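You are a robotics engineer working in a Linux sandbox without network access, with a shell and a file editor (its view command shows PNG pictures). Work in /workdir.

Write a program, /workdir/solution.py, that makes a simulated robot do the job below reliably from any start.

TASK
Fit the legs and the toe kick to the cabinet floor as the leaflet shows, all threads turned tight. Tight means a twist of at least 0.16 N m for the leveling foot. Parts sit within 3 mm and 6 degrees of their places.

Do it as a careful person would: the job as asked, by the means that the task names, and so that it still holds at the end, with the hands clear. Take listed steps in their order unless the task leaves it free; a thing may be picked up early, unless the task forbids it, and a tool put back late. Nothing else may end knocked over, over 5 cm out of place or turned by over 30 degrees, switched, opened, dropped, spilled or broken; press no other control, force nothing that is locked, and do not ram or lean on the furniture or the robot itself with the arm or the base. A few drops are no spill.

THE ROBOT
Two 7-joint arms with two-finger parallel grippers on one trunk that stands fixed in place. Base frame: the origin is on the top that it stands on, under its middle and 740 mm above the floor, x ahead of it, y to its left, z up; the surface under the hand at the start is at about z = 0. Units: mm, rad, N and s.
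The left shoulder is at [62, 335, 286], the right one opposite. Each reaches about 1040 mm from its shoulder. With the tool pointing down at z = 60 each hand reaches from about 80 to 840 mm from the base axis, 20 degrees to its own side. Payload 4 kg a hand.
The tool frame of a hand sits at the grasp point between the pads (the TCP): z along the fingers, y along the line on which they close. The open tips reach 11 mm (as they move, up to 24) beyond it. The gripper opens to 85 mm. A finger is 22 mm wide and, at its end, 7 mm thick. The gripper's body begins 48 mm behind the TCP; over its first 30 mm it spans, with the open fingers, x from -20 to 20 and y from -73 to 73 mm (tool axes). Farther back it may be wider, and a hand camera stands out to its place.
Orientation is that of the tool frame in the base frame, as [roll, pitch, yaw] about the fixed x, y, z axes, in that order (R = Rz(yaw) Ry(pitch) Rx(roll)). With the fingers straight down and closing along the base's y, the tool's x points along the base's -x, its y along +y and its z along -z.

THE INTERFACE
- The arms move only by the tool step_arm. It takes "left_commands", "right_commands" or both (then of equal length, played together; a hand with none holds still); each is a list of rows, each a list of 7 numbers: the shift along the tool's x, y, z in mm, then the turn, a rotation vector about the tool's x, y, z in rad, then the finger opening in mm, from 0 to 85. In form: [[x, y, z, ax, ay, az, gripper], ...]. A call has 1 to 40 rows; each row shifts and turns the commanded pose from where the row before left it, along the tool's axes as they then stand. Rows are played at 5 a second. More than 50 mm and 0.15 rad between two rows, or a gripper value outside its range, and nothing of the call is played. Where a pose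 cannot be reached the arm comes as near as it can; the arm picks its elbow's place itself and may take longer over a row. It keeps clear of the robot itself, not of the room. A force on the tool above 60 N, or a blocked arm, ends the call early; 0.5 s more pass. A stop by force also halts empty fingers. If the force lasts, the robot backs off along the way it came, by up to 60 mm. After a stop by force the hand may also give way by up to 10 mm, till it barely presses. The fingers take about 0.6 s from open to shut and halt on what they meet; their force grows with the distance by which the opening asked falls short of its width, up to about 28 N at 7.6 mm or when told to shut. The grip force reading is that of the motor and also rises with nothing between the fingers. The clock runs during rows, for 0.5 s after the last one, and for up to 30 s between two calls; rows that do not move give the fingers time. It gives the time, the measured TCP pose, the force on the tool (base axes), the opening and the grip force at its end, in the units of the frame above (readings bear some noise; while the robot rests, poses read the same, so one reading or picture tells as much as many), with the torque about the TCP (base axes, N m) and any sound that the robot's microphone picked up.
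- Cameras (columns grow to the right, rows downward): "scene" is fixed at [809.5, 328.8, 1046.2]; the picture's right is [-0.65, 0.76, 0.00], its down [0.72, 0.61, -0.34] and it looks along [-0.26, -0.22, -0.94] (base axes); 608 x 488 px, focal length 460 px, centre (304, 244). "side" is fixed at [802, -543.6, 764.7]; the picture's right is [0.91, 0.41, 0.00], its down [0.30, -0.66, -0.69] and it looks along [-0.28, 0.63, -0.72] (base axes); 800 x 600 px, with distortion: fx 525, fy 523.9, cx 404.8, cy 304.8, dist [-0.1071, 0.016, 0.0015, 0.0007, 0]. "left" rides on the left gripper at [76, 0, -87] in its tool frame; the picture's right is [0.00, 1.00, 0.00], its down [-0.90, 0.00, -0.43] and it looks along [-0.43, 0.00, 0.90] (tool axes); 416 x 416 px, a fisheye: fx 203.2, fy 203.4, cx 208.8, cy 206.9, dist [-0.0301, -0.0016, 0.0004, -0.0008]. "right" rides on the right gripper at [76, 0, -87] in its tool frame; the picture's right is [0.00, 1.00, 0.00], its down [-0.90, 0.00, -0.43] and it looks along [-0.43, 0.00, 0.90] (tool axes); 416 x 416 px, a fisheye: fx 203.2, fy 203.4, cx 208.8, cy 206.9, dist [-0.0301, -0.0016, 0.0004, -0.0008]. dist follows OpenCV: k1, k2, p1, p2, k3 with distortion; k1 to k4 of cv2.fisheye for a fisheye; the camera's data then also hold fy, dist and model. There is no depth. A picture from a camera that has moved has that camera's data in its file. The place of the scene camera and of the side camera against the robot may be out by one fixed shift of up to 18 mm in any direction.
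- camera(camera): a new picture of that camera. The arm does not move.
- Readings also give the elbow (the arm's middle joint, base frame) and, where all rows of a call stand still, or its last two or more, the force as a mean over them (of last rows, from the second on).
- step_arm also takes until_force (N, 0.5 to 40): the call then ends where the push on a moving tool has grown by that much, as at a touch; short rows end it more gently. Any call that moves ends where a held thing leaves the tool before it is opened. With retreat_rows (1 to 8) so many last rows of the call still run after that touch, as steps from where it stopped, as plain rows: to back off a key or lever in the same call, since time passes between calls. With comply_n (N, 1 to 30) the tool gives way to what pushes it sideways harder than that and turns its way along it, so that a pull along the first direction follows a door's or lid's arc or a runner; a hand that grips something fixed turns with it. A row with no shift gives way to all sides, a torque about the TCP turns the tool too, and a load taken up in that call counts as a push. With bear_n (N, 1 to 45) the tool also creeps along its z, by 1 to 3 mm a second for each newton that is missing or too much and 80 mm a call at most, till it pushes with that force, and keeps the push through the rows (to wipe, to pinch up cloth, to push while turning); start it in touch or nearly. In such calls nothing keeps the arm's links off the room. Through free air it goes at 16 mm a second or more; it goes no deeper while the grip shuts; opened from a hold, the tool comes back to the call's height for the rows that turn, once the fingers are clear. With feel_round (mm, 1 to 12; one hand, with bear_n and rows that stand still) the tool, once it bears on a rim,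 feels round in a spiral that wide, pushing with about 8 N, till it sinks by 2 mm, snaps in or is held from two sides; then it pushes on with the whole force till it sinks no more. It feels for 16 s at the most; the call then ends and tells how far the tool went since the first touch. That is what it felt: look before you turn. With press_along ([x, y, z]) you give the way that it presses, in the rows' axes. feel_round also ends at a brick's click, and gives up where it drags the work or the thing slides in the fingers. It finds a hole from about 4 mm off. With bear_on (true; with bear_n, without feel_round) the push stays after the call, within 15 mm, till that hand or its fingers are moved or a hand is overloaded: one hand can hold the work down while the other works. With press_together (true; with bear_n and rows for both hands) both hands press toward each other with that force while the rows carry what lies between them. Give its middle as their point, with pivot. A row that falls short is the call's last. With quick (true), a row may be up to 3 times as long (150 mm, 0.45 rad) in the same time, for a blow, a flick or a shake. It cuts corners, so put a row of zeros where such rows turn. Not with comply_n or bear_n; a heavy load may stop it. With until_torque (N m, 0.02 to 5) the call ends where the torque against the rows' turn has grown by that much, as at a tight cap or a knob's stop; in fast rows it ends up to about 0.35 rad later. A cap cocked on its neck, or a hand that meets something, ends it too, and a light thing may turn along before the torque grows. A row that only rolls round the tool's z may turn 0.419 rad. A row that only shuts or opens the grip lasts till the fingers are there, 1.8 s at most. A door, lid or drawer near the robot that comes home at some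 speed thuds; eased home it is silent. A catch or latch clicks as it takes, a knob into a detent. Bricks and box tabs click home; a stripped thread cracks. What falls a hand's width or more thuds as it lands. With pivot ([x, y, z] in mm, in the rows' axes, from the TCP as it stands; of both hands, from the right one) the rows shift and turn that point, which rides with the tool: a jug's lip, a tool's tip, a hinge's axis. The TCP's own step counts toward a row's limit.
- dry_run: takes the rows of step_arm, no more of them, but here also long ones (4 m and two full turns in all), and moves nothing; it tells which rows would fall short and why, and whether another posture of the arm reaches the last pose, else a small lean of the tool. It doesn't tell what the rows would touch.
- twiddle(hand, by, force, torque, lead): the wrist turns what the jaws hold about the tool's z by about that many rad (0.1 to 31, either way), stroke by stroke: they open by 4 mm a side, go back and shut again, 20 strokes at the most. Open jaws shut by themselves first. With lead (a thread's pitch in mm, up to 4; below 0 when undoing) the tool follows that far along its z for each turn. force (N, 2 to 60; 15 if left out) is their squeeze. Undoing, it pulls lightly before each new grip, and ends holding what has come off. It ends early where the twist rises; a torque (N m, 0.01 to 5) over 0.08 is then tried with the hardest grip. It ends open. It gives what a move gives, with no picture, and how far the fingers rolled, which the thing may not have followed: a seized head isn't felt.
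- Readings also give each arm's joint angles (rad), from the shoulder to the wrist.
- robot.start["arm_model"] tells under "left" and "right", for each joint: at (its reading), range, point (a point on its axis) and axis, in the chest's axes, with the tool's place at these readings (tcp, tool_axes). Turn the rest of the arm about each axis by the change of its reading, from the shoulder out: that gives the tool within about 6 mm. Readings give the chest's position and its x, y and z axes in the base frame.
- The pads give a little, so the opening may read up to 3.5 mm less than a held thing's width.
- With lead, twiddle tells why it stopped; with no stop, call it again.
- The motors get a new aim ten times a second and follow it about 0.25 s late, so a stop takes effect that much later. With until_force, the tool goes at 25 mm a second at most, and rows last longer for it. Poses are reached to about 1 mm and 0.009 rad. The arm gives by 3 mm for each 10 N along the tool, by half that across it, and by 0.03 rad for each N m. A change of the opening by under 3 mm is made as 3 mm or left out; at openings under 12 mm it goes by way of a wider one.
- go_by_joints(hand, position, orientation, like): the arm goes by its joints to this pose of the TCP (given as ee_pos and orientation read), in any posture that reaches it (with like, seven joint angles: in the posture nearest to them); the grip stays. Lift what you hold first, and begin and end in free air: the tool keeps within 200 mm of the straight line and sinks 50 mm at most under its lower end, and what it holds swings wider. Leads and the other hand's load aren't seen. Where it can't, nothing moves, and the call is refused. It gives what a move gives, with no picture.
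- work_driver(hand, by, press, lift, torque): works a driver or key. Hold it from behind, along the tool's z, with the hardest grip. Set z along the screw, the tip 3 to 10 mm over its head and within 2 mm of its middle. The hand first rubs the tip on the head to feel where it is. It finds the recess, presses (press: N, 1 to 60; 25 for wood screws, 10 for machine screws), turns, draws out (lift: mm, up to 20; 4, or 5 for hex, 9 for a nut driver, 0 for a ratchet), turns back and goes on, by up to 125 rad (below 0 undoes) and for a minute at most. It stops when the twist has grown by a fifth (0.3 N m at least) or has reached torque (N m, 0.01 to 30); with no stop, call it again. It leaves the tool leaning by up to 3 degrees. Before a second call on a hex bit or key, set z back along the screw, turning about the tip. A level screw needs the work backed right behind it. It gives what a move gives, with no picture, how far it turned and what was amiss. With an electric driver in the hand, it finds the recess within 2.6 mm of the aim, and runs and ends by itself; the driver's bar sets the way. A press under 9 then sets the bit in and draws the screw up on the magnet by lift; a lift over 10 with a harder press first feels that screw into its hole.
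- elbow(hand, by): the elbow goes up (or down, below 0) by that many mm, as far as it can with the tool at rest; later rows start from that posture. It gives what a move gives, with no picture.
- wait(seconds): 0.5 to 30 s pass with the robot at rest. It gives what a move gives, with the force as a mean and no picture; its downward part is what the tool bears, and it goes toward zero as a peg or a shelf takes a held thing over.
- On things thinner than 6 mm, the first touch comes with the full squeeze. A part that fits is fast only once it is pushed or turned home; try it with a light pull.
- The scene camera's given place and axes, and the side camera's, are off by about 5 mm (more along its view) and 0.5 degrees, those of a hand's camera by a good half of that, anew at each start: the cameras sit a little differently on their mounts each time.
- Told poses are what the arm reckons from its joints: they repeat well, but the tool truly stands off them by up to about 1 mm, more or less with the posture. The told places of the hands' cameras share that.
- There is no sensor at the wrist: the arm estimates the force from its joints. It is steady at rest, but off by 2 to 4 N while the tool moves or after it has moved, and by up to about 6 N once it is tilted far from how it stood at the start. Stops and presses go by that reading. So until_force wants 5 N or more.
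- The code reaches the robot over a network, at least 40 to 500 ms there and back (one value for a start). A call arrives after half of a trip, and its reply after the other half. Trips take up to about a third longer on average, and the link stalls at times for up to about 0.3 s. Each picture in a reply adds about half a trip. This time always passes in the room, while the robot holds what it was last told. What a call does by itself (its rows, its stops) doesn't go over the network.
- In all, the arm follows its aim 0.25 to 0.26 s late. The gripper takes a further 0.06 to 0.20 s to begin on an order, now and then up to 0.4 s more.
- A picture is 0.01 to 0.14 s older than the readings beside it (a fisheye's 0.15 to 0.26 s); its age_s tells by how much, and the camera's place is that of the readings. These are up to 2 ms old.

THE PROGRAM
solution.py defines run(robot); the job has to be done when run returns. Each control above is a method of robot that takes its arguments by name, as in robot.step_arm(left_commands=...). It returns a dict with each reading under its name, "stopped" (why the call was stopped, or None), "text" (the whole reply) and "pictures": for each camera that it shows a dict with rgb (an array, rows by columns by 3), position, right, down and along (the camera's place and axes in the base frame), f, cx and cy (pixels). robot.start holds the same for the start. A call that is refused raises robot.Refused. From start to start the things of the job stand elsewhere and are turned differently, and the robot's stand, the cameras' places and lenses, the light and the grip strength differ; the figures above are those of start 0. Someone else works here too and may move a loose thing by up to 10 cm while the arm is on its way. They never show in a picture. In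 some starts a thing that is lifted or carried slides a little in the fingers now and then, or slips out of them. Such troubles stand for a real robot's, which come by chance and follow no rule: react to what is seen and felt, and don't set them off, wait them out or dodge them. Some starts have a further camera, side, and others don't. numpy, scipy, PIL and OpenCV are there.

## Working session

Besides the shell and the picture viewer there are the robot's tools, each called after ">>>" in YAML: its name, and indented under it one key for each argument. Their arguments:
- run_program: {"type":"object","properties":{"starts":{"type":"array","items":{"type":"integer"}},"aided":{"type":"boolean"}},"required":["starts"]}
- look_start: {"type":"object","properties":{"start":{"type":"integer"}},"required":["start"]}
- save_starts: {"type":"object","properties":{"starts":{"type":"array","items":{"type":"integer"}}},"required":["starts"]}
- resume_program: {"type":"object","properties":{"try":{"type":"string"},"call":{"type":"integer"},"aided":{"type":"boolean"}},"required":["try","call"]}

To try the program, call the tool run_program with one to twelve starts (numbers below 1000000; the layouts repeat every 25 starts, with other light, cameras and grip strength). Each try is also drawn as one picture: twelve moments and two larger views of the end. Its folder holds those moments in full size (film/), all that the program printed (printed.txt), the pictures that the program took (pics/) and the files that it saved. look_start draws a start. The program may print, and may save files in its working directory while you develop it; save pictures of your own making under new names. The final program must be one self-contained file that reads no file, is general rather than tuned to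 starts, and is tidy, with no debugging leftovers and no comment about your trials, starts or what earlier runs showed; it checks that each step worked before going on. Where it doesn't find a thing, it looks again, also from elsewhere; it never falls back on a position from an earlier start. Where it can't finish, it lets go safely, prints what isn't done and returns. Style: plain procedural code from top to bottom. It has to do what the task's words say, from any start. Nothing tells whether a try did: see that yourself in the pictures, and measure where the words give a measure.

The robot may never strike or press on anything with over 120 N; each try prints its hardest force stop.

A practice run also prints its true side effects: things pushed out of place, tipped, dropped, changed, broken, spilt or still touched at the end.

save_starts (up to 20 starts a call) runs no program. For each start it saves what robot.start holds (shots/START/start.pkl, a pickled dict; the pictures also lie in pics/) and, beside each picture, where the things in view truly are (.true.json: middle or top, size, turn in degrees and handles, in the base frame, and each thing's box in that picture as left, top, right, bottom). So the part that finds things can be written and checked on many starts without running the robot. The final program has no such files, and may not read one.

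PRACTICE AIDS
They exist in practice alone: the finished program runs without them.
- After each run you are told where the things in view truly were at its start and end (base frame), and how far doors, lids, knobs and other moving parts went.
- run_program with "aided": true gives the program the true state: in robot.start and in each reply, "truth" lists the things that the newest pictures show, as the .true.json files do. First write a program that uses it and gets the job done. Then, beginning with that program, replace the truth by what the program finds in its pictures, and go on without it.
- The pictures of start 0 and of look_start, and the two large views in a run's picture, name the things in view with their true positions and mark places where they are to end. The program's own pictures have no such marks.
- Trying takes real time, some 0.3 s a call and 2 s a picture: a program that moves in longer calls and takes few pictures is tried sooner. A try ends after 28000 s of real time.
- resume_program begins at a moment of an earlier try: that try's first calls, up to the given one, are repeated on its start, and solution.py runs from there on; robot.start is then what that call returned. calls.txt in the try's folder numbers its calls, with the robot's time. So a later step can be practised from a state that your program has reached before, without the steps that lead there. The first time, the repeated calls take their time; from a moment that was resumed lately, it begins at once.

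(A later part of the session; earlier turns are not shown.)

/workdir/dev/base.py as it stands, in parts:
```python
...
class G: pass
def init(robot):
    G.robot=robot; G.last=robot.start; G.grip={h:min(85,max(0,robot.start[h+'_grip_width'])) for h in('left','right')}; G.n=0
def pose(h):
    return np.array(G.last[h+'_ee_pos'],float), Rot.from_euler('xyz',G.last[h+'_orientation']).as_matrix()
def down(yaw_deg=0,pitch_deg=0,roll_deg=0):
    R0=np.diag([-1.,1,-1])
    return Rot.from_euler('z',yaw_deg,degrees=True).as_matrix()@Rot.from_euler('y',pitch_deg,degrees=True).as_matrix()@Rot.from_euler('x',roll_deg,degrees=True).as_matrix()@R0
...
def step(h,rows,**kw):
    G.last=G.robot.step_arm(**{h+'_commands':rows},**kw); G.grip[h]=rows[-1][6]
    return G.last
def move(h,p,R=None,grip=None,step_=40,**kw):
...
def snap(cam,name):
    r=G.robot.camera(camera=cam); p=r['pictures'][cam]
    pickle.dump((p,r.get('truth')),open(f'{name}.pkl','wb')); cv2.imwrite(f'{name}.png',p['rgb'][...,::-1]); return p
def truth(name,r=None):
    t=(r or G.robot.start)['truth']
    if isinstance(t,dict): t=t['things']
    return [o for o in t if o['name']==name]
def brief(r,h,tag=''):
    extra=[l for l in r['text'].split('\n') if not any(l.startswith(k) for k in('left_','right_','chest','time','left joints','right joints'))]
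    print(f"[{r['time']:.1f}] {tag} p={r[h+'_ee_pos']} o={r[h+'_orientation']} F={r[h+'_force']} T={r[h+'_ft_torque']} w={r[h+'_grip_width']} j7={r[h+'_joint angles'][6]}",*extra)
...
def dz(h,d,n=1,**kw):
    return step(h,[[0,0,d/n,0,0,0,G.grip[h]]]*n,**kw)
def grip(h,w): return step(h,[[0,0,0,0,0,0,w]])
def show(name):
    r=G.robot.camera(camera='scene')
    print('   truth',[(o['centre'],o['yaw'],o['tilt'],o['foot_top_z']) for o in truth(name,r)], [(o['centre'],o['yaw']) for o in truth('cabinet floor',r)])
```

>>> run_program:
  starts: [2]
  aided: true

```text
start 2: the program ran to its end; ended at 138 s after 75 calls; force stops 0; side effects: none; picture: runs/007_start2/film.png
truly, at the start (base frame, mm): cabinet floor middle [462.0, 11.0, 23.0], turned 91.0 degrees; leg tube middle [211.0, -316.0, 45.0], turned -72.0 degrees; leg tube middle [617.0, -249.0, 45.0], turned -176.0 degrees; leg tube middle [420.0, -302.0, 49.0], turned 90.0 degrees; leg tube middle [354.0, -396.0, 45.0], turned 11.0 degrees; toe kick ring middle [548.0, 440.0, 44.0], turned 90.0 degrees; toe kick ring middle [463.0, 440.0, 44.0], turned 90.0 degrees; toe kick board middle [335.0, 345.0, 77.0], turned 90.0 degrees; leveling foot middle [233.0, 347.0, 21.0], turned 81.0 degrees; leveling foot middle [483.0, 526.0, 21.0], turned -3.0 degrees; leveling foot middle [583.0, 568.0, 21.0], turned -86.0 degrees; leveling foot middle [465.0, 355.0, 27.0], turned 90.0 degrees; foot rack middle [450.0, 355.0, 26.0], turned 90.0 degrees; cabinet leg leaflet middle [181.0, -8.0, 133.0], turned 86.0 degrees; leg stand middle [464.0, -257.0, 10.0], turned 90.0 degrees
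truly, at the end (base frame, mm): cabinet floor middle [461.0, 9.0, 23.0], turned 91.0 degrees; leg tube middle [211.0, -316.0, 45.0], turned -72.0 degrees; leg tube middle [386.0, 113.0, 63.0], turned -89.0 degrees; leg tube middle [535.0, -95.0, 63.0], turned 91.0 degrees; leg tube middle [391.0, -98.0, 63.0], turned 91.0 degrees; toe kick ring middle [548.0, 440.0, 44.0], turned 90.0 degrees; toe kick ring middle [463.0, 440.0, 44.0], turned 90.0 degrees; toe kick board middle [335.0, 345.0, 77.0], turned 90.0 degrees; leveling foot middle [233.0, 347.0, 21.0], turned 81.0 degrees; leveling foot middle [483.0, 526.0, 21.0], turned -3.0 degrees; leveling foot middle [583.0, 568.0, 21.0], turned -86.0 degrees; leveling foot middle [465.0, 355.0, 27.0], turned 90.0 degrees; leg stand middle [464.0, -257.0, 10.0], turned 90.0 degrees; foot rack middle [450.0, 355.0, 26.0], turned 90.0 degrees; cabinet leg leaflet middle [181.0, -8.0, 133.0], turned 86.0 degrees
.14, -0.003, -3.14] F=[0.4, -0.8, -0.6] T=[0.01, -0.04, -0.12] w=32.0 j7=2.349
[86.4] lift p=[420.2, -302.0, 199.6] o=[3.14, -0.003, -3.14] F=[0.4, -0.2, -1.1] T=[0.01, -0.05, -0.31] w=32.0 j7=2.59
   err [-0.4  0.6  0.3] 0.0046
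   err [-0.2 -0.1 -0.1] 0.0054
[93.7] down p=[536.3, -93.0, 113.2] o=[-3.136, 0.0, -3.133] F=[3.2, -1.5, 0.3] T=[0.1, 0.47, -0.19] w=32.0 j7=2.192 stopped in row 10 (right hand): the force on the tool changed by as much as was asked; the commanded pose now lies on the row's line, as far along as the tool got
[99.7] feel p=[534.1, -93.4, 91.3] o=[-3.124, 0.005, -3.123] F=[0.9, -0.2, -0.6] T=[-0.16, 0.11, -0.19] w=32.0 j7=2.171 the right tool went since the first touch: [-2.5, -0.7, -22.0] stopped in row 10 (right hand): it sank and bears again, or is held from two sides; the commanded pose is now the measured one
[102.3] push p=[534.5, -93.4, 91.1] o=[-3.123, 0.012, -3.124] F=[-9.6, -7.2, 35.9] T=[-0.24, 0.35, -0.26] w=32.0 j7=2.164
   truth [([211.0, -316.0, 45.0], -72.0, 0, [0.0, 90.0]), ([386.0, 113.0, 63.0], -89.0, 0, [18.0, 108.0]), ([535.0, -95.0, 63.0], 91.0, 0, [18.0, 108.0]), ([354.0, -396.0, 45.0], 11.0, 0, [0.0, 90.0])] [([461.0, 9.0, 23.0], 91.0)]
   err [ 1.2 -0.3 -1. ] 0.0059
   err [ 0.6 -0.2  0.7] 0.0079
[114.2] grip p=[353.7, -395.7, 73.0] o=[3.138, 0.0, 1.768] F=[1.4, -1.1, 0.3] T=[0.06, 0.09, -0.04] w=32.0 j7=1.539
[116.2] lift p=[354.7, -396.8, 200.6] o=[-3.138, 0.003, 1.759] F=[2.0, 0.7, -3.1] T=[-0.03, 0.23, -0.09] w=32.0 j7=1.826
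   err [-0.9  0.1  1.1] 0.0059
   err [ 1.2 -0.3 -0.6] 0.0063
[124.4] down p=[391.5, -95.4, 113.2] o=[-3.14, 0.004, -3.124] F=[1.6, 0.7, 0.1] T=[-0.15, 0.26, -0.09] w=32.0 j7=1.932 stopped in row 9 (right hand): the force on the tool changed by as much as was asked; the commanded pose now lies on the row's line, as far along as the tool got
[130.1] feel p=[389.7, -97.9, 90.8] o=[3.142, 0.021, -3.117] F=[0.7, -1.0, 0.2] T=[0.14, 0.08, 0.1] w=32.0 j7=1.881 the right tool went since the first touch: [-1.9, -2.6, -22.2] stopped in row 10 (right hand): it sank and bears again, or is held from two sides; the commanded pose is now the measured one
[132.7] push p=[389.9, -97.6, 90.6] o=[-3.14, 0.027, -3.116] F=[-5.9, -6.7, 34.5] T=[0.06, 0.27, 0.1] w=32.0 j7=1.873
   truth [([211.0, -316.0, 45.0], -72.0, 0, [0.0, 90.0]), ([386.0, 113.0, 63.0], -89.0, 0, [18.0, 108.0]), ([535.0, -95.0, 63.0], 91.0, 0, [18.0, 108.0]), ([391.0, -98.0, 63.0], 91.0, 0, [18.0, 108.0])] [([461.0, 9.0, 23.0], 91.0)]
```

```bash
cd /workdir/runs/007_start2; head -32 printed.txt | cut -c1-330; ls film
```

```text
   err [ 0.3  0.4 47.7] 0.0023
   err [ 0.   0.2 44.8] 0.0023
[10.6] grip p=[212.3, -315.4, 159.9] o=[-3.14, -0.001, 1.883] F=[-0.9, 1.3, -0.1] T=[-0.16, -0.06, 0.0] w=0.0 j7=1.944
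[11.8] lift p=[210.8, -316.4, 200.8] o=[-3.136, 0.002, 1.892] F=[-0.3, 0.8, -1.1] T=[-0.26, -0.07, -0.11] w=0.0 j7=2.016
   err [ 0.4 -0.   1.1] 0.0087
   err [-0.3  0.7 -0.1] 0.0054
[22.7] down p=[531.7, 116.7, 84.5] o=[-3.138, -0.003, -3.126] F=[1.8, 0.4, 1.1] T=[-0.2, 0.12, -0.2] w=0.0 j7=2.082
[31.1] feel p=[533.8, 116.9, 56.2] o=[-3.142, -0.003, -3.128] F=[0.4, -0.1, 1.6] T=[0.07, 0.06, -0.07] w=0.0 j7=2.075 the right tool went since the first touch: [2.2, -0.2, -7.9] stopped in row 10 (right hand): it sank and bears again, or is held from two sides; the commanded pose is now the measured one
[33.7] push p=[533.7, 116.9, 56.1] o=[3.138, 0.002, -3.131] F=[-11.2, -11.7, 33.7] T=[0.08, 0.0, -0.18] w=0.0 j7=2.068
   truth [([211.0, -316.0, 45.0], -72.0, 0, [0.0, 90.0]), ([617.0, -249.0, 45.0], -176.0, 0, [0.0, 90.0]), ([420.0, -302.0, 49.0], 90.0, 0, [4.0, 94.0]), ([354.0, -396.0, 45.0], 11.0, 0, [0.0, 90.0])] [([461.0, 11.0, 23.0], 91.0)]
   err [-0.9  0.1 -0.5] 0.0051
   err [ 0.3 -0.1 -0.2] 0.0026
[50.1] grip p=[616.3, -248.9, 73.3] o=[-3.139, 0.005, 1.641] F=[0.4, 1.3, -1.0] T=[-0.28, 0.01, -0.04] w=32.0 j7=1.211
[52.1] lift p=[616.8, -248.8, 200.8] o=[3.138, -0.004, 1.64] F=[2.1, 0.1, -3.0] T=[-0.08, 0.21, -0.17] w=32.0 j7=1.278
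   err [0.3 0.1 0.8] 0.0066
   err [ 0.2 -0.4 -0.6] 0.0014
[62.3] down p=[387.8, 114.9, 91.3] o=[-3.14, 0.001, -3.126] F=[1.7, -0.3, 1.5] T=[-0.04, 0.31, 0.08] w=32.0 j7=1.744 stopped in row 20 (right hand): the force on the tool changed by as much as was asked; the commanded pose now lies on the row's line, as far along as the tool got
[70.6] feel p=[386.2, 110.4, 91.7] o=[3.11, 0.005, -3.115] F=[1.5, -1.2, -1.2] T=[0.04, 0.31, -0.11] w=32.0 j7=1.747 the right tool went since the first touch: [-1.5, -4.7, 0.2] stopped in row 10 (right hand): it sank and bears again, or is held from two sides; the commanded pose is now the measured one
[73.2] push p=[386.4, 112.5, 90.6] o=[3.121, 0.012, -3.116] F=[-5.3, -9.3, 34.4] T=[-0.62, 0.18, -0.1] w=32.3 j7=1.74
   truth [([211.0, -316.0, 45.0], -72.0, 0, [0.0, 90.0]), ([386.0, 113.0, 63.0], -89.0, 0, [18.0, 108.0]), ([420.0, -302.0, 49.0], 90.0, 0, [4.0, 94.0]), ([354.0, -396.0, 45.0], 11.0, 0, [0.0, 90.0])] [([461.0, 9.0, 23.0], 91.0)]
   err [ 0.6 -0.5  0.2] 0.0062
   err [-0.1  0.6  0. ] 0.0058
[84.4] grip p=[419.4, -301.6, 77.3] o=[3.14, -0.003, -3.14] F=[0.4, -0.8, -0.6] T=[0.01, -0.04, -0.12] w=32.0 j7=2.349
[86.4] lift p=[420.2, -302.0, 199.6] o=[3.14, -0.003, -3.14] F=[0.4, -0.2, -1.1] T=[0.01, -0.05, -0.31] w=32.0 j7=2.59
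   err [-0.4  0.6  0.3] 0.0046
   err [-0.2 -0.1 -0.1] 0.0054
[93.7] down p=[536.3, -93.0, 113.2] o=[-3.136, 0.0, -3.133] F=[3.2, -1.5, 0.3] T=[0.1, 0.47, -0.19] w=32.0 j7=2.192 stopped in row 10 (right hand): the force on the tool changed by as much as was asked; the commanded pose now lies on the row's line, as far along as the tool got
[99.7] feel p=[534.1, -93.4, 91.3] o=[-3.124, 0.005, -3.123] F=[0.9, -0.2, -0.6] T=[-0.16, 0.11, -0.19] w=32.0 j7=2.171 the right tool went since the first touch: [-2.5, -0.7, -22.0] stopped in row 10 (right hand): it sank and bears again, or is held from two sides; the commanded pose is now the measured one
[102.3] push p=[534.5, -93.4, 91.1] o=[-3.123, 0.012, -3.124] F=[-9.6, -7.2, 35.9] T=[-0.24, 0.35, -0.26] w=32.0 j7=2.164
   truth [([211.0, -316.0, 45.0], -72.0, 0, [0.0, 90.0]), ([386.0, 113.0, 63.0], -89.0, 0, [18.0, 108.0]), ([535.0, -95.0, 63.0], 91.0, 0, [18.0, 108.0]), ([354.0, -396.0, 45.0], 11.0, 0, [0.0, 90.0])] [([461.0, 9.0, 23.0], 91.0)]
   err [ 1.2 -0.3 -1. ] 0.0059
   err [ 0.6 -0.2  0.7] 0.0079
00_0s.png
01_12s.png
02_23s.png
03_41s.png
04_52s.png
05_71s.png
06_76s.png
07_86s.png
08_100s.png
09_111s.png
10_130s.png
11_138s.png
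```

View /workdir/runs/007_start2/film.png

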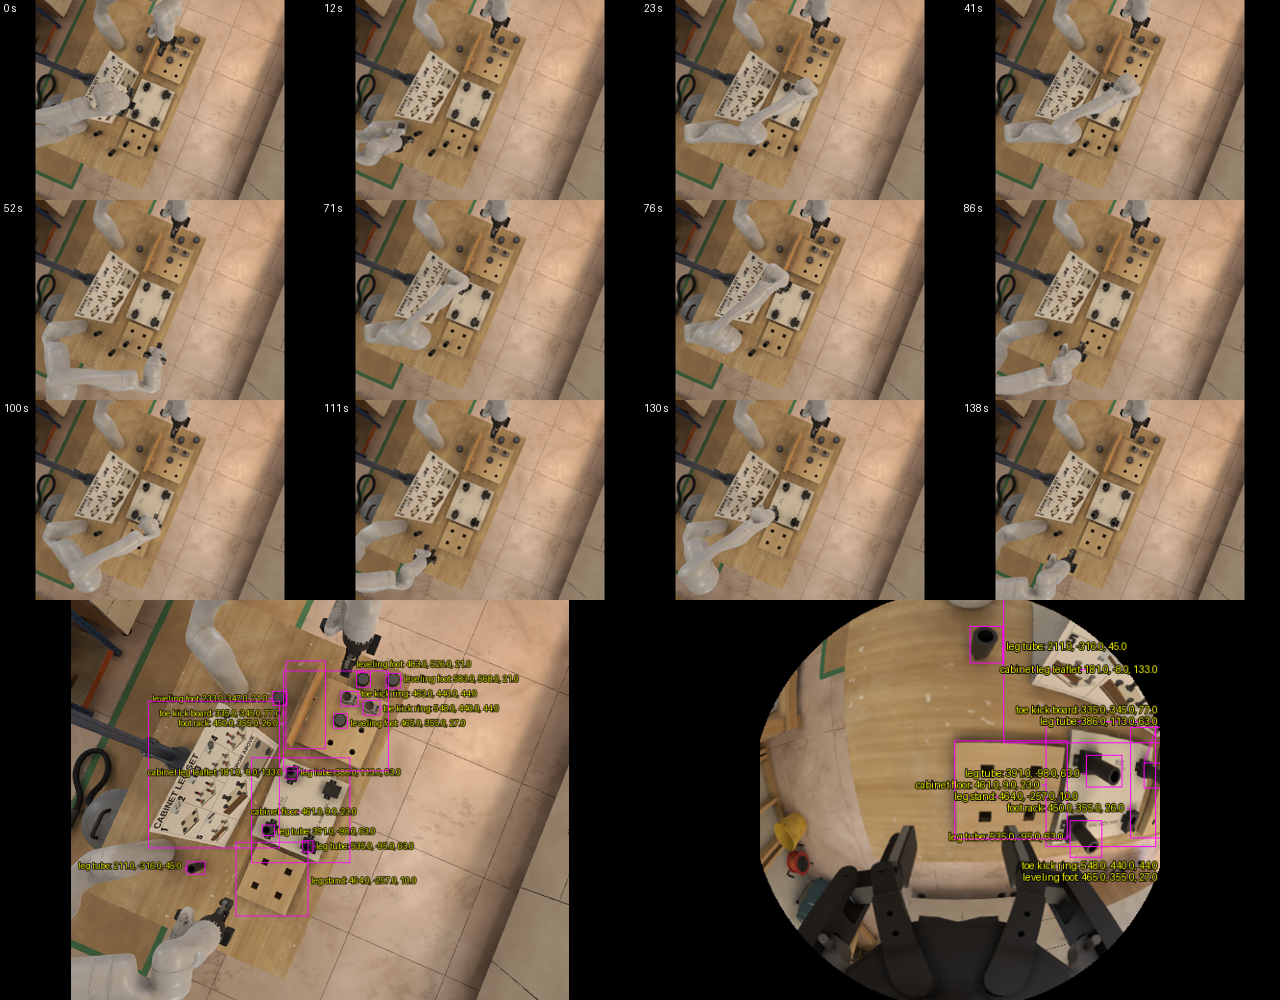

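```bash
cd /workdir; cat > dev/e5.py <<'E'
def run(robot):
    init(robot)
    f=truth('cabinet floor')[0]; fy=f['yaw']-90; a=np.radians(fy); ex=np.array([np.cos(a),np.sin(a),0]); ey=np.array([-np.sin(a),np.cos(a),0]); fc=np.array(f['centre'])*[1,1,0]
    S=[fc+ex*x+ey*y for x,y in[(72,105),(-72,105),(72,-105),(-72,-105)]]
    move('left',[450,450,300],down(0))
    h='right'
    for i,(d,yw) in enumerate([([76,0,200],0),([0,-76,120],-90),([-76,0,160],-180),([0,76,100],-270),([72,-29,80],-270),([-4,-105,80],-180),([-72,29,80],-90),([148,105,80],0)]):
        move(h,fc+d,down(yw+fy)); snap(h,f'calR{i}')
    move(h,fc+[0,0,200],down(0))
    for t,s in zip(truth('leg tube'),S):
        c=np.array(t['centre']); yaw=(t['yaw']-fy)%90-90+fy
        move(h,[c[0],c[1],200],down(yaw),60)
        move(h,[c[0],c[1],120],down(yaw)); snap(h,f'tube{G.n}')
        move(h,[c[0],c[1],c[2]+35],down(yaw))
        brief(grip(h,0),h,'grip')
        brief(move(h,[c[0],c[1],200],down(yaw),step_=20),h,'lift')
        move(h,s+[0,0,200],down(fy))
        move(h,s+[0,0,128],down(fy)); snap(h,f'pre{G.n}'); G.n+=1
        r=dz(h,32,16,until_force=6); brief(r,h,'down')
        if r[h+'_ee_pos'][2]>105: brief(dz(h,0,10,bear_n=15,feel_round=3),h,'feel')
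        if G.n>2: brief(dz(h,0,10,bear_n=35),h,'push')
        brief(dz(h,-8,4,until_force=10),h,'pull')
        brief(dz(h,15,8,until_force=25),h,'push')
        grip(h,60)
        move(h,s+[0,0,200],down(fy))
    show('leg tube')
    move(h,[400,-350,250],down(0))
    h='left'
    for i,(d,yw) in enumerate([([76,0,200],0),([0,-76,150],-90),([-76,0,160],-180),([0,76,150],-270)]):
        move(h,fc+d,down(yw+fy)); snap(h,f'calL{i}')
    move(h,fc+[0,200,200],down(-135))
    for t,s in zip(truth('toe kick ring'),[S[2],S[0]]):
        c=np.array(t['centre'])-[7.5,0,0]
        move(h,[c[0],c[1],200],down(0),65)
        move(h,[c[0]+76,c[1],80],down(0)); snap(h,f'ringtop{G.n}')
        move(h,[c[0],c[1],90],down(0)); snap(h,f'ring{G.n}')
        move(h,[c[0],c[1],60],down(0))
        brief(grip(h,0),h,'grip')
        brief(move(h,[c[0],c[1],180],down(0),step_=20),h,'lift')
        move(h,s+[0,0,180],down(fy))
        move(h,s+[0,0,142],down(fy)); snap(h,f'pre{G.n}'); G.n+=1
        r=dz(h,20,10,until_force=6); brief(r,h,'down')
        if r[h+'_ee_pos'][2]>128: brief(dz(h,0,10,bear_n=10,feel_round=3),h,'feel')
        r=dz(h,pose(h)[0][2]-60,30,until_force=10); brief(r,h,'down')
        brief(dz(h,0,10,bear_n=20),h,'push')
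        brief(dz(h,-8,4,until_force=10),h,'pull')
        brief(dz(h,15,8,until_force=20),h,'push')
        grip(h,65)
        move(h,s+[0,0,200],down(fy))
    show('toe kick ring')
    for t,s in zip(truth('leveling foot'),S):
        c=np.array(t['centre'])
        move(h,[c[0],c[1],200],down(-90),70)
        move(h,[c[0],c[1],100],down(-90)); snap(h,f'foot{G.n}')
        move(h,[c[0],c[1],c[2]+30],down(-90))
        brief(grip(h,0),h,'grip')
        brief(move(h,[c[0],c[1],200],down(-90),step_=20),h,'lift')
        move(h,s+[0,0,200],down(-90))
        move(h,s+[0,0,168],down(-90)); snap(h,f'pre{G.n}'); G.n+=1
        r=dz(h,30,15,until_force=6); brief(r,h,'down')
        if r[h+'_ee_pos'][2]>157: brief(dz(h,0,10,bear_n=10,feel_round=3),h,'feel')
        for k in range(3):
            G.last=r=robot.twiddle(hand=h,by=12,force=20,torque=0.25,lead=3); brief(r,h,'twiddle'); show('leveling foot')
            if 'tight' in r['text'] or r['stopped']: break
        grip(h,70)
        move(h,s+[0,0,200],down(-90))
    t=truth('toe kick board')[0]; c=np.array(t['centre'])
    move(h,[c[0]+5,c[1],200],down(-90),50)
    move(h,[c[0]+5,c[1],110],down(-90))
    brief(grip(h,0),h,'grip')
    brief(move(h,[c[0]+5,c[1],230],down(-90),step_=20),h,'lift')
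    b=fc+ex*118
    move(h,b+[0,0,230],down(-90+fy))
    move(h,b+[0,0,130],down(-90+fy)); snap(h,'boardpre')
    move('right',b+[0,-280,150],down(-90,0)); snap('right','boardpreR')
    r=dz(h,45,20,until_force=8); brief(r,h,'down'); snap(h,'boarddown');snap('right','boarddownR')
    show('toe kick board')
E
cat dev/base.py dev/e5.py > solution.py
```

```text
(no output)
```

>>> run_program:
  starts: [7]
  aided: true

```text
start 7: the program ran to its end; ended at 379 s after 195 calls; force stops 0; side effects: lg foot2 on the floor; lg kick is still touched; picture: runs/008_start7/film.png
truly, at the start (base frame, mm): cabinet floor middle [504.0, -25.0, 23.0], turned 90.0 degrees; leg tube middle [339.0, -237.0, 45.0], turned 99.0 degrees; leg tube middle [644.0, -263.0, 45.0], turned 54.0 degrees; leg tube middle [465.0, -365.0, 49.0], turned 90.0 degrees; leg tube middle [678.0, -55.0, 45.0], turned 114.0 degrees; toe kick ring middle [598.0, 390.0, 44.0], turned 90.0 degrees; toe kick ring middle [513.0, 390.0, 44.0], turned 90.0 degrees; toe kick board middle [385.0, 295.0, 77.0], turned 90.0 degrees; leveling foot middle [600.0, 220.0, 27.0], turned 90.0 degrees; leveling foot middle [600.0, 305.0, 27.0], turned 90.0 degrees; leveling foot middle [563.0, 509.0, 21.0], turned 60.0 degrees; leveling foot middle [515.0, 305.0, 27.0], turned 90.0 degrees; foot rack middle [500.0, 305.0, 26.0], turned 90.0 degrees; cabinet leg leaflet middle [193.0, -22.0, 133.0], turned 88.0 degrees; leg stand middle [510.0, -320.0, 10.0], turned 90.0 degrees
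truly, at the end (base frame, mm): cabinet floor middle [512.0, 90.0, 23.0], turned 102.0 degrees; leg tube middle [560.0, 208.0, 63.0], turned -168.0 degrees; leg tube middle [420.0, 179.0, 63.0], turned 102.0 degrees; leg tube middle [602.0, 3.0, 63.0], turned -168.0 degrees; leg tube middle [677.0, -56.0, 45.0], turned 101.0 degrees; toe kick ring middle [538.0, 461.0, 44.0], turned 97.0 degrees; toe kick ring middle [480.0, 456.0, 44.0], turned 102.0 degrees; toe kick board middle [619.0, 23.0, 96.0], turned 90.0 degrees; leveling foot middle [421.0, 67.0, 36.0], turned 150.0 degrees; leveling foot middle [582.0, 391.0, 27.0], turned 102.0 degrees; leveling foot middle [412.0, 868.0, -722.0], turned -99.0 degrees; leveling foot middle [498.0, 373.0, 27.0], turned 105.0 degrees; leg stand middle [510.0, -320.0, 10.0], turned 90.0 degrees; cabinet leg leaflet middle [193.0, -23.0, 133.0], turned 89.0 degrees; foot rack middle [484.0, 371.0, 26.0], turned 102.0 degrees
5 fingers rolled: 5.411 strokes: 2 stopped: the grip shut on nothing
   truth [([421.0, 67.0, 36.0], 150.0, 62, [5.0, 68.0]), ([580.0, 391.0, 27.0], 102.0, 0, [6.0, 48.0]), ([412.0, 868.0, -722.0], -99.0, 62, [-762.0, -682.0]), ([496.0, 372.0, 27.0], 106.0, 0, [6.0, 48.0])] [([512.0, 90.0, 23.0], 102.0)]
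[319.6] grip p=[563.3, 509.8, 58.0] o=[3.136, -0.002, 1.571] F=[-2.6, -1.9, 12.9] T=[0.07, -0.04, -0.08] w=0.0 j7=-0.621
[321.8] lift p=[562.9, 507.8, 194.2] o=[3.141, -0.005, 1.569] F=[-0.5, -0.4, -0.2] T=[0.06, -0.33, 0.04] w=0.0 j7=-0.747
[330.5] down p=[575.7, -131.4, 138.7] o=[3.14, 0.001, 1.571] F=[-0.6, -0.6, 1.2] T=[0.08, -0.38, -0.01] w=0.0 j7=-2.065
[332.6] twiddle p=[575.5, -131.4, 138.3] o=[3.14, 0.001, 1.571] F=[-0.6, -0.9, 1.6] T=[0.11, -0.34, 0.01] w=0.0 j7=-2.065 fingers rolled: 0.0 strokes: 0 stopped: the jaws are shut, and hold nothing
   truth [([421.0, 67.0, 36.0], 150.0, 62, [5.0, 68.0]), ([580.0, 391.0, 27.0], 102.0, 0, [6.0, 48.0]), ([412.0, 868.0, -722.0], -99.0, 62, [-762.0, -682.0]), ([496.0, 372.0, 27.0], 106.0, 0, [6.0, 48.0])] [([512.0, 90.0, 23.0], 102.0)]
[342.4] grip p=[514.8, 304.3, 58.0] o=[-3.14, -0.004, 1.566] F=[-0.9, -0.3, 1.2] T=[0.15, -0.12, -0.06] w=0.0 j7=-0.913
[344.6] lift p=[514.4, 305.4, 199.4] o=[3.138, 0.007, 1.566] F=[1.3, 0.9, -0.2] T=[-0.15, -0.05, -0.09] w=0.0 j7=-1.075
[353.1] down p=[431.8, -129.9, 137.1] o=[3.138, 0.0, 1.567] F=[0.2, -0.7, 0.6] T=[0.16, -0.01, 0.11] w=0.0 j7=-1.977
[355.3] twiddle p=[432.0, -130.0, 137.4] o=[3.138, 0.0, 1.569] F=[0.3, -0.7, 0.6] T=[0.16, 0.0, 0.11] w=0.0 j7=-1.977 fingers rolled: 0.0 strokes: 0 stopped: the jaws are shut, and hold nothing
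   truth [([421.0, 67.0, 36.0], 150.0, 62, [5.0, 68.0]), ([580.0, 391.0, 27.0], 102.0, 0, [6.0, 48.0]), ([412.0, 868.0, -722.0], -99.0, 62, [-762.0, -682.0]), ([496.0, 372.0, 27.0], 106.0, 0, [6.0, 48.0])] [([512.0, 90.0, 23.0], 102.0)]
[364.1] grip p=[388.4, 295.2, 109.6] o=[-3.133, 0.002, 1.588] F=[-4.5, -0.2, 2.4] T=[0.06, -0.12, 0.39] w=15.9 j7=-0.986
[366.1] lift p=[391.1, 294.5, 231.2] o=[3.133, 0.002, 1.558] F=[0.8, 0.1, -1.9] T=[-0.17, -0.05, -0.15] w=11.9 j7=-1.278
[377.9] down p=[623.7, -24.9, 104.4] o=[3.133, 0.0, 1.566] F=[4.2, 0.0, 0.5] T=[-0.22, -0.34, 0.0] w=11.9 j7=-1.785 stopped in row 15 (left hand): the force on the tool changed by as much as was asked; the commanded pose now lies on the row's line, as far along as the tool got
   truth [([619.0, 23.0, 96.0], 90.0, 14, [20.0, 173.0])] [([512.0, 90.0, 23.0], 102.0)]
```

```bash
cd /workdir/runs/008*; cat printed.txt | sed -e 's/; the commanded pose.*//; s/the force on the tool changed by as much as was asked/FORCE/' | cut -c1-400
```

```text
[35.6] grip p=[339.7, -236.6, 80.7] o=[3.14, 0.0, 1.73] F=[-0.1, 0.6, -0.1] T=[-0.14, -0.25, -0.05] w=31.9 j7=1.108
[37.5] lift p=[338.1, -235.9, 200.5] o=[3.14, 0.0, 1.73] F=[-0.8, -1.4, -0.9] T=[0.17, -0.14, -0.06] w=31.9 j7=1.321
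[47.3] down p=[576.3, 79.9, 98.9] o=[3.138, 0.0, -3.142] F=[-0.1, -1.0, 1.5] T=[-0.01, -0.32, 0.01] w=31.9 j7=2.218 stopped in row 16 (right hand): FORCE
[48.7] pull p=[576.3, 79.8, 107.4] o=[3.14, 0.002, -3.14] F=[-0.3, -1.8, -1.7] T=[-0.04, -0.18, -0.07] w=31.9 j7=2.224
[50.9] push p=[576.5, 80.1, 98.8] o=[3.141, 0.0, -3.14] F=[-3.4, -4.4, 11.0] T=[-0.33, -0.09, 0.16] w=31.9 j7=2.222
[59.9] grip p=[643.7, -263.1, 79.9] o=[-3.14, 0.004, 2.512] F=[-1.3, -0.2, 0.0] T=[-0.04, -0.34, -0.05] w=31.9 j7=2.094
[62.0] lift p=[644.1, -262.7, 200.5] o=[-3.14, 0.004, 2.512] F=[-1.4, -0.3, -0.1] T=[0.0, -0.37, -0.06] w=31.9 j7=2.152
[70.1] down p=[432.7, 80.0, 97.9] o=[-3.142, 0.002, 3.138] F=[-1.0, -0.1, 4.4] T=[-0.08, -0.19, 0.01] w=31.9 j7=1.908
[71.5] pull p=[432.9, 79.7, 104.2] o=[-3.142, 0.0, 3.138] F=[0.2, 1.0, -2.7] T=[-0.17, -0.17, -0.09] w=31.9 j7=1.913
[73.7] push p=[432.9, 80.2, 97.6] o=[3.14, 0.004, 3.136] F=[-3.2, -2.5, 15.6] T=[-0.08, -0.09, -0.08] w=31.9 j7=1.904
[84.6] grip p=[464.3, -365.4, 83.8] o=[3.136, -0.002, 1.569] F=[0.4, -0.5, 0.7] T=[0.12, -0.05, -0.07] w=31.9 j7=1.433
[86.5] lift p=[465.4, -364.3, 200.2] o=[-3.14, -0.002, 1.571] F=[0.5, 0.6, -0.9] T=[-0.14, -0.08, 0.02] w=31.9 j7=1.513
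[92.9] down p=[575.9, -130.7, 118.7] o=[3.14, 0.0, -3.142] F=[-0.3, -0.5, 0.4] T=[-0.12, -0.22, 0.05] w=31.9 j7=2.386 stopped in row 8 (right hand): FORCE
[96.2] feel p=[575.2, -130.2, 96.5] o=[-3.136, 0.007, -3.14] F=[-1.1, -0.6, 1.4] T=[0.02, -0.25, 0.08] w=31.9 j7=2.363 the right tool went since the first touch: [-0.6, 0.0, -22.0] stopped in row 10 (right hand): it sank and bears again, or is held from two sides
[98.8] push p=[578.7, -130.1, 81.0] o=[-3.138, 0.019, -3.142] F=[-3.5, -3.0, 24.5] T=[-0.14, -0.16, -0.03] w=31.9 j7=2.349
[99.9] pull p=[578.5, -130.3, 81.4] o=[-3.138, 0.017, -3.141] F=[2.4, 0.0, 1.2] T=[-0.1, -0.44, -0.12] w=31.9 j7=2.349 stopped in row 2 (right hand): FORCE
[102.1] push p=[578.7, -130.3, 80.1] o=[-3.14, 0.021, 3.141] F=[-3.9, -3.3, 24.7] T=[-0.08, -0.18, -0.05] w=31.9 j7=2.347
[112.8] grip p=[677.7, -54.9, 80.2] o=[3.14, -0.005, 1.984] F=[-0.8, 0.9, 0.0] T=[-0.12, -0.29, -0.05] w=31.9 j7=1.421
STOP stopped in row 4 (right hand): the held thing left the tool
[114.2] lift p=[678.3, -54.7, 150.1] o=[3.141, 0.002, 1.993] F=[0.5, 1.5, -0.5] T=[-0.24, -0.1, -0.14] w=0.0 j7=1.452 stopped in row 4 (right hand): the held thing left the tool
[122.0] down p=[431.4, -129.8, 96.9] o=[3.138, -0.002, -3.136] F=[0.0, -0.4, 2.1] T=[-0.08, -0.2, 0.05] w=0.0 j7=2.142
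[124.6] push p=[431.4, -130.0, 56.2] o=[3.138, 0.005, -3.138] F=[-9.0, -5.2, 34.8] T=[0.08, -0.31, -0.01] w=0.0 j7=2.075
[125.6] pull p=[431.2, -129.9, 56.2] o=[3.138, 0.007, -3.14] F=[-0.5, -1.5, 2.2] T=[0.3, -0.21, -0.09] w=0.0 j7=2.068 stopped in row 2 (right hand): FORCE
[127.5] push p=[431.2, -129.9, 56.3] o=[3.14, -0.002, -3.14] F=[-0.7, -1.1, 1.6] T=[0.04, -0.32, 0.01] w=0.0 j7=2.075 stopped in row 7 (right hand): FORCE
   truth [([575.0, 79.0, 63.0], 180.0, 0, [18.0, 108.0]), ([432.0, 78.0, 63.0], 90.0, 0, [18.0, 108.0]), ([575.0, -131.0, 63.0], 180.0, 0, [18.0, 108.0]), ([674.0, -58.0, 45.0], 114.0, 0, [0.0, 90.0])] [([504.0, -27.0, 23.0], 90.0)]
[167.5] grip p=[592.7, 390.4, 63.7] o=[3.138, 0.0, 3.138] F=[0.8, 1.5, 6.4] T=[-0.04, -0.27, 0.1] w=25.5 j7=-2.831
[169.3] lift p=[589.7, 389.8, 177.0] o=[3.138, -0.003, 3.138] F=[-0.1, -0.4, 1.4] T=[0.02, -0.14, 0.0] w=0.0 j7=-2.876
[177.2] down p=[579.5, 8.8, 159.1] o=[-3.136, 0.002, -3.141] F=[0.8, 0.0, 1.6] T=[-0.05, -0.01, 0.02] w=0.0 j7=-3.054
[189.8] feel p=[579.6, 8.3, 78.7] o=[-3.136, 0.002, -3.141] F=[-0.2, 1.2, 2.7] T=[-0.19, -0.05, 0.08] w=0.0 j7=-3.014
[196.4] down p=[580.4, 7.8, 61.2] o=[-3.136, 0.003, 3.142] F=[-0.9, 0.4, 0.7] T=[-0.01, -0.37, 0.03] w=0.0 j7=-3.011 the left upper arm leant on something, up to 9 N
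[199.1] push p=[580.2, 4.4, 42.1] o=[-3.141, 0.003, 3.14] F=[-5.6, 0.0, 20.6] T=[0.58, 0.19, 0.08] w=0.0 j7=-3.018 the left upper arm leant on something, up to 27 N
[200.2] pull p=[581.4, 4.4, 43.3] o=[-3.139, 0.003, 3.14] F=[-0.1, -0.7, -0.1] T=[0.03, -0.26, -0.06] w=0.0 j7=-3.019 the left upper arm leant on something, up to 24 N stopped in row 2 (left hand): FORCE
[202.5] push p=[582.0, 3.7, 42.8] o=[-3.138, 0.002, 3.14] F=[1.1, 0.6, 1.1] T=[-0.13, -0.11, -0.08] w=0.0 j7=-3.025 the left upper arm leant on something, up to 16 N stopped in row 8 (left hand): FORCE
[217.0] grip p=[508.2, 392.1, 71.8] o=[-3.14, -0.002, -3.134] F=[0.6, -0.5, 23.8] T=[-0.07, -0.04, 0.12] w=0.0 j7=-1.946
STOP stopped in row 3 (left hand): the held thing left the tool
[218.0] lift p=[504.6, 389.5, 105.6] o=[-3.14, -0.007, -3.136] F=[0.4, -0.1, -0.6] T=[-0.15, -0.06, -0.06] w=0.0 j7=-1.963 stopped in row 3 (left hand): the held thing left the tool
[224.2] down p=[576.8, 80.4, 121.7] o=[-3.14, 0.002, -3.14] F=[-0.9, -0.1, 0.9] T=[-0.07, -0.19, 0.03] w=0.0 j7=-2.829
[230.8] down p=[576.6, 80.0, 58.5] o=[-3.14, 0.002, -3.141] F=[0.0, -0.2, -0.4] T=[-0.04, -0.19, 0.08] w=0.0 j7=-2.805
[233.4] push p=[577.4, 79.2, 42.1] o=[-3.138, 0.002, -3.141] F=[-2.8, 0.0, 19.9] T=[0.08, 0.16, 0.08] w=0.0 j7=-2.803
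[234.6] pull p=[576.8, 79.4, 42.1] o=[-3.14, 0.002, -3.14] F=[0.4, 0.4, 2.1] T=[0.04, -0.05, 0.0] w=0.0 j7=-2.805 stopped in row 3 (left hand): FORCE
[236.6] push p=[576.6, 79.4, 42.1] o=[-3.14, 0.002, -3.141] F=[1.2, 0.4, 2.1] T=[-0.11, -0.08, -0.06] w=0.0 j7=-2.805 stopped in row 7 (left hand): FORCE
   truth [([531.0, 460.0, 44.0], 97.0, 0, [34.0, 54.0]), ([473.0, 455.0, 44.0], 101.0, 0, [34.0, 54.0])] [([512.0, 90.0, 23.0], 102.0)]
[251.6] grip p=[597.0, 220.8, 80.5] o=[-3.115, 0.007, 1.562] F=[-17.7, 2.4, 48.9] T=[-0.43, 1.67, -0.13] w=71.9 j7=-0.991
[253.4] lift p=[599.1, 217.2, 174.4] o=[3.099, -0.014, 1.573] F=[-1.0, -0.6, 2.1] T=[-0.05, -0.27, -0.01] w=0.0 j7=-1.049
[261.2] down p=[575.2, 78.8, 137.3] o=[-3.136, -0.002, 1.566] F=[-0.1, 0.0, 1.5] T=[0.03, -0.22, 0.06] w=0.0 j7=-1.328
[263.3] twiddle p=[575.2, 79.0, 137.5] o=[-3.136, -0.002, 1.566] F=[-0.1, -0.2, 1.3] T=[0.06, -0.23, 0.06] w=0.0 j7=-1.328 fingers rolled: 0.0 strokes: 0 stopped: the jaws are shut, and hold nothing
   truth [([592.0, 307.0, 27.0], 101.0, 0, [6.0, 48.0]), ([575.0, 390.0, 27.0], 101.0, 0, [6.0, 48.0]), ([412.0, 868.0, -722.0], -99.0, 62, [-762.0, -682.0]), ([491.0, 372.0, 27.0], 105.0, 0, [6.0, 48.0])] [([512.0, 90.0, 23.0], 102.0)]
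[272.1] grip p=[598.4, 304.7, 58.3] o=[-3.136, 0.001, 1.576] F=[-4.3, 0.8, 0.9] T=[0.03, 0.09, 0.01] w=47.6 j7=-0.817
[274.4] lift p=[601.1, 304.3, 199.7] o=[3.136, 0.0, 1.567] F=[0.4, -1.0, 0.9] T=[0.02, -0.02, -0.15] w=47.6 j7=-0.916
[281.2] down p=[431.6, 79.7, 137.3] o=[-3.137, 0.002, 1.567] F=[0.8, 0.1, 1.8] T=[0.09, -0.02, 0.03] w=47.6 j7=-1.194
[307.0] twiddle p=[431.0, 80.9, 132.0] o=[3.133, 0.0, -0.7] F=[-0.2, -0.4, 1.2] T=[-0.01, -0.27, 0.19] w=0.0 j7=0.405 fingers rolled: 5.411 strokes: 2 stopped: the grip shut on nothing
   truth [([421.0, 67.0, 36.0], 150.0, 62, [5.0, 68.0]), ([580.0, 391.0, 27.0], 102.0, 0, [6.0, 48.0]), ([412.0, 868.0, -722.0], -99.0, 62, [-762.0, -682.0]), ([496.0, 372.0, 27.0], 106.0, 0, [6.0, 48.0])] [([512.0, 90.0, 23.0], 102.0)]
[319.6] grip p=[563.3, 509.8, 58.0] o=[3.136, -0.002, 1.571] F=[-2.6, -1.9, 12.9] T=[0.07, -0.04, -0.08] w=0.0 j7=-0.621
[321.8] lift p=[562.9, 507.8, 194.2] o=[3.141, -0.005, 1.569] F=[-0.5, -0.4, -0.2] T=[0.06, -0.33, 0.04] w=0.0 j7=-0.747
[330.5] down p=[575.7, -131.4, 138.7] o=[3.14, 0.001, 1.571] F=[-0.6, -0.6, 1.2] T=[0.08, -0.38, -0.01] w=0.0 j7=-2.065
[332.6] twiddle p=[575.5, -131.4, 138.3] o=[3.14, 0.001, 1.571] F=[-0.6, -0.9, 1.6] T=[0.11, -0.34, 0.01] w=0.0 j7=-2.065 fingers rolled: 0.0 strokes: 0 stopped: the jaws are shut, and hold nothing
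   truth [([421.0, 67.0, 36.0], 150.0, 62, [5.0, 68.0]), ([580.0, 391.0, 27.0], 102.0, 0, [6.0, 48.0]), ([412.0, 868.0, -722.0], -99.0, 62, [-762.0, -682.0]), ([496.0, 372.0, 27.0], 106.0, 0, [6.0, 48.0])] [([512.0, 90.0, 23.0], 102.0)]
[342.4] grip p=[514.8, 304.3, 58.0] o=[-3.14, -0.004, 1.566] F=[-0.9, -0.3, 1.2] T=[0.15, -0.12, -0.06] w=0.0 j7=-0.913
[344.6] lift p=[514.4, 305.4, 199.4] o=[3.138, 0.007, 1.566] F=[1.3, 0.9, -0.2] T=[-0.15, -0.05, -0.09] w=0.0 j7=-1.075
[353.1] down p=[431.8, -129.9, 137.1] o=[3.138, 0.0, 1.567] F=[0.2, -0.7, 0.6] T=[0.16, -0.01, 0.11] w=0.0 j7=-1.977
[355.3] twiddle p=[432.0, -130.0, 137.4] o=[3.138, 0.0, 1.569] F=[0.3, -0.7, 0.6] T=[0.16, 0.0, 0.11] w=0.0 j7=-1.977 fingers rolled: 0.0 strokes: 0 stopped: the jaws are shut, and hold nothing
   truth [([421.0, 67.0, 36.0], 150.0, 62, [5.0, 68.0]), ([580.0, 391.0, 27.0], 102.0, 0, [6.0, 48.0]), ([412.0, 868.0, -722.0], -99.0, 62, [-762.0, -682.0]), ([496.0, 372.0, 27.0], 106.0, 0, [6.0, 48.0])] [([512.0, 90.0, 23.0], 102.0)]
[364.1] grip p=[388.4, 295.2, 109.6] o=[-3.133, 0.002, 1.588] F=[-4.5, -0.2, 2.4] T=[0.06, -0.12, 0.39] w=15.9 j7=-0.986
[366.1] lift p=[391.1, 294.5, 231.2] o=[3.133, 0.002, 1.558] F=[0.8, 0.1, -1.9] T=[-0.17, -0.05, -0.15] w=11.9 j7=-1.278
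[377.9] down p=[623.7, -24.9, 104.4] o=[3.133, 0.0, 1.566] F=[4.2, 0.0, 0.5] T=[-0.22, -0.34, 0.0] w=11.9 j7=-1.785 stopped in row 15 (left hand): FORCE
   truth [([619.0, 23.0, 96.0], 90.0, 14, [20.0, 173.0])] [([512.0, 90.0, 23.0], 102.0)]
```

```bash
cd /workdir
cat >> dev/base.py <<'E'
LOG=[]
def fk(h,q):
    m=G.robot.start['arm_model'][h]; R=np.eye(3); t=np.array(G.robot.start['chest position'],float); pts=[];ax=[]
    for a,p,d in zip(np.array(m['axis']),np.array(m['point']),np.array(q)-m['at']):
        a=a/np.linalg.norm(a); pts.append(R@p+t); ax.append(R@a)
        Q=Rot.from_rotvec(a*d).as_matrix(); t=t+R@(p-Q@p); R=R@Q
    return R@m['tcp']+t, R@np.array(m['tool_axes']).T, np.array(pts), np.array(ax)
def ik(h,q,p,R):
    q=np.array(q,float)
    for _ in range(8):
        p0,R0,pts,ax=fk(h,q)
        e=np.r_[(p-p0)/300,Rot.from_matrix(R@R0.T).as_rotvec()]
        if np.abs(e).max()<2e-3: break
        J=np.vstack([np.cross(ax,p0-pts).T/300,ax.T])
        q+=J.T@np.linalg.solve(J@J.T+1e-4*np.eye(6),e)
    return q
def go(h,p,R,grip=None,step_=45,**kw):
    p0,R0=pose(h); p=np.array(p,float)
    if grip is None: grip=G.grip[h]
    c=np.cross(R0[:,2],R[:,2]); s=np.linalg.norm(c); sw=c/max(s,1e-9)*np.arctan2(s,R0[:,2]@R[:,2])
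    Rs=Rot.from_rotvec(sw).as_matrix()@R0; D=Rs.T@R; roll=np.arctan2(D[1,0],D[0,0])
    q=G.last[h+'_joint angles']
    for t in np.linspace(0,1,8)[1:]: q=ik(h,q,p0+(p-p0)*t,Rot.from_rotvec(sw*t).as_matrix()@R0)
    _,Rq,_,ax=fk(h,q); sg=np.sign(ax[6]@Rq[:,2])
    j7=(q[6]+sg*roll+np.pi)%(2*np.pi)-np.pi; roll=sg*(j7-q[6])
    n=int(max(1,np.ceil(np.linalg.norm(p-p0)/step_),np.ceil(np.hypot(np.linalg.norm(sw),roll)/0.145)))
    rows=[];Rp=R0;q=G.last[h+'_joint angles']
    for i in range(1,n+1):
        Rn=Rot.from_rotvec(sw*i/n).as_matrix()@R0@Rot.from_rotvec([0,0,roll*i/n]).as_matrix()
        rows.append([*map(float,Rp.T@(p-p0)/n),*map(float,Rot.from_matrix(Rp.T@Rn).as_rotvec()),float(grip)]); Rp=Rn
        q=ik(h,q,p0+(p-p0)*i/n,Rn)
    q0=G.last[h+'_joint angles']
    for i in range(0,len(rows),40):
        r=step(h,rows[i:i+40],**kw)
        if r['stopped']: print('STOP',r['stopped']);break
    LOG.append((h,q0,p0,R0,p,R,q,r[h+'_joint angles'],r[h+'_ee_pos'],r[h+'_orientation'],r[h+'_elbow'],n,r['time'])); pickle.dump((LOG,G.robot.start['arm_model']),open('log.pkl','wb'))
    return r
E
cat > dev/e6.py <<'E'
def now(name,near):
    r=G.robot.camera(camera='side')
    return min(truth(name,r),key=lambda o:np.linalg.norm(np.array(o['centre'])-near))
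def pick(h,name,t,off,dzz,yawf,opening):
    for k in range(3):
        c=np.array(t['centre'])+off; yaw=yawf(t)
        if t['tilt']>10: print('tipped',t); raise SystemExit
        go(h,[c[0],c[1],190],down(yaw),opening)
        go(h,[c[0],c[1],c[2]+dzz],down(yaw))
        brief(grip(h,0),h,'grip')
        r=go(h,[c[0],c[1],230 if 'board' in name else 190],down(yaw),step_=25); brief(r,h,'lift')
        if r[h+'_grip_width']>5: return
        t=now(name,c); print('now',t)
def run(robot):
  try: job(robot)
  except SystemExit: pass
def job(robot):
    init(robot)
    f=truth('cabinet floor')[0]; fy=f['yaw']-90; a=np.radians(fy); ex=np.array([np.cos(a),np.sin(a),0]); ey=np.array([-np.sin(a),np.cos(a),0]); fc=np.array(f['centre'])*[1,1,0]
    S=[fc+ex*x+ey*y for x,y in[(72,105),(-72,105),(72,-105),(-72,-105)]]
    go('left',[450,500,300],down(180))
    h='right'
    for t,s in zip(truth('leg tube'),S):
        pick(h,'leg tube',t,[0,0,0],35,lambda t:(t['yaw']+45)%90+135,60)
        go(h,s+[0,0,190],down(fy+180))
        go(h,s+[0,0,128],down(fy+180)); G.n+=1
        if G.n==1: snap(h,f'pre{G.n}')
        r=dz(h,32,16,until_force=6); brief(r,h,'down')
        if r[h+'_ee_pos'][2]>105: brief(dz(h,0,10,bear_n=12,feel_round=3),h,'feel')
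        brief(dz(h,0,6,bear_n=[10,20,30,40][G.n-1]),h,'push')
        brief(dz(h,0,4,bear_n=1),h,'unload')
        brief(dz(h,-8,4,until_force=8),h,'pull')
        brief(dz(h,15,8,until_force=20),h,'push')
        grip(h,60)
        go(h,s+[0,0,190],down(fy+180))
    show('leg tube')
    go(h,[400,-400,250],down(180))
    h='left'
    for t,s in zip(truth('toe kick ring'),[S[2],S[0]]):
        pick(h,'toe kick ring',t,[-7.5,0,0],16,lambda t:t['yaw']+90,62)
        go(h,s+[0,0,190],down(fy+180))
        go(h,s+[0,0,142],down(fy+180)); snap(h,f'pre{G.n}'); G.n+=1
        r=dz(h,20,10,until_force=6); brief(r,h,'down')
        if r[h+'_ee_pos'][2]>128: brief(dz(h,0,10,bear_n=10,feel_round=3),h,'feel')
        r=dz(h,pose(h)[0][2]-60,20,until_force=10); brief(r,h,'down')
        brief(dz(h,0,6,bear_n=20),h,'push')
        brief(dz(h,0,4,bear_n=1),h,'unload')
        brief(dz(h,-4,2,until_force=8),h,'pull')
        brief(dz(h,10,5,until_force=15),h,'push')
        grip(h,62)
        go(h,s+[0,0,190],down(fy+180))
    show('toe kick ring')
    for t,s in zip(truth('leveling foot'),S):
        pick(h,'leveling foot',t,[0,0,0],31,lambda t:180,70)
        go(h,s+[0,0,190],down(180))
        go(h,s+[0,0,168],down(180)); snap(h,f'pre{G.n}'); G.n+=1
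        r=dz(h,34,17,until_force=6); brief(r,h,'down')
        if r[h+'_ee_pos'][2]>157: brief(dz(h,0,10,bear_n=10,feel_round=3),h,'feel')
        for k in range(3):
            G.last=r=robot.twiddle(hand=h,by=12,force=20,torque=0.25,lead=3); brief(r,h,'twiddle'); show('leveling foot')
            if 'tight' in r['text'] or r['stopped']: break
        grip(h,70)
        go(h,s+[0,0,190],pose(h)[1])
        break
E
cat dev/base.py dev/e6.py > solution.py
```

```text
(no output)
```

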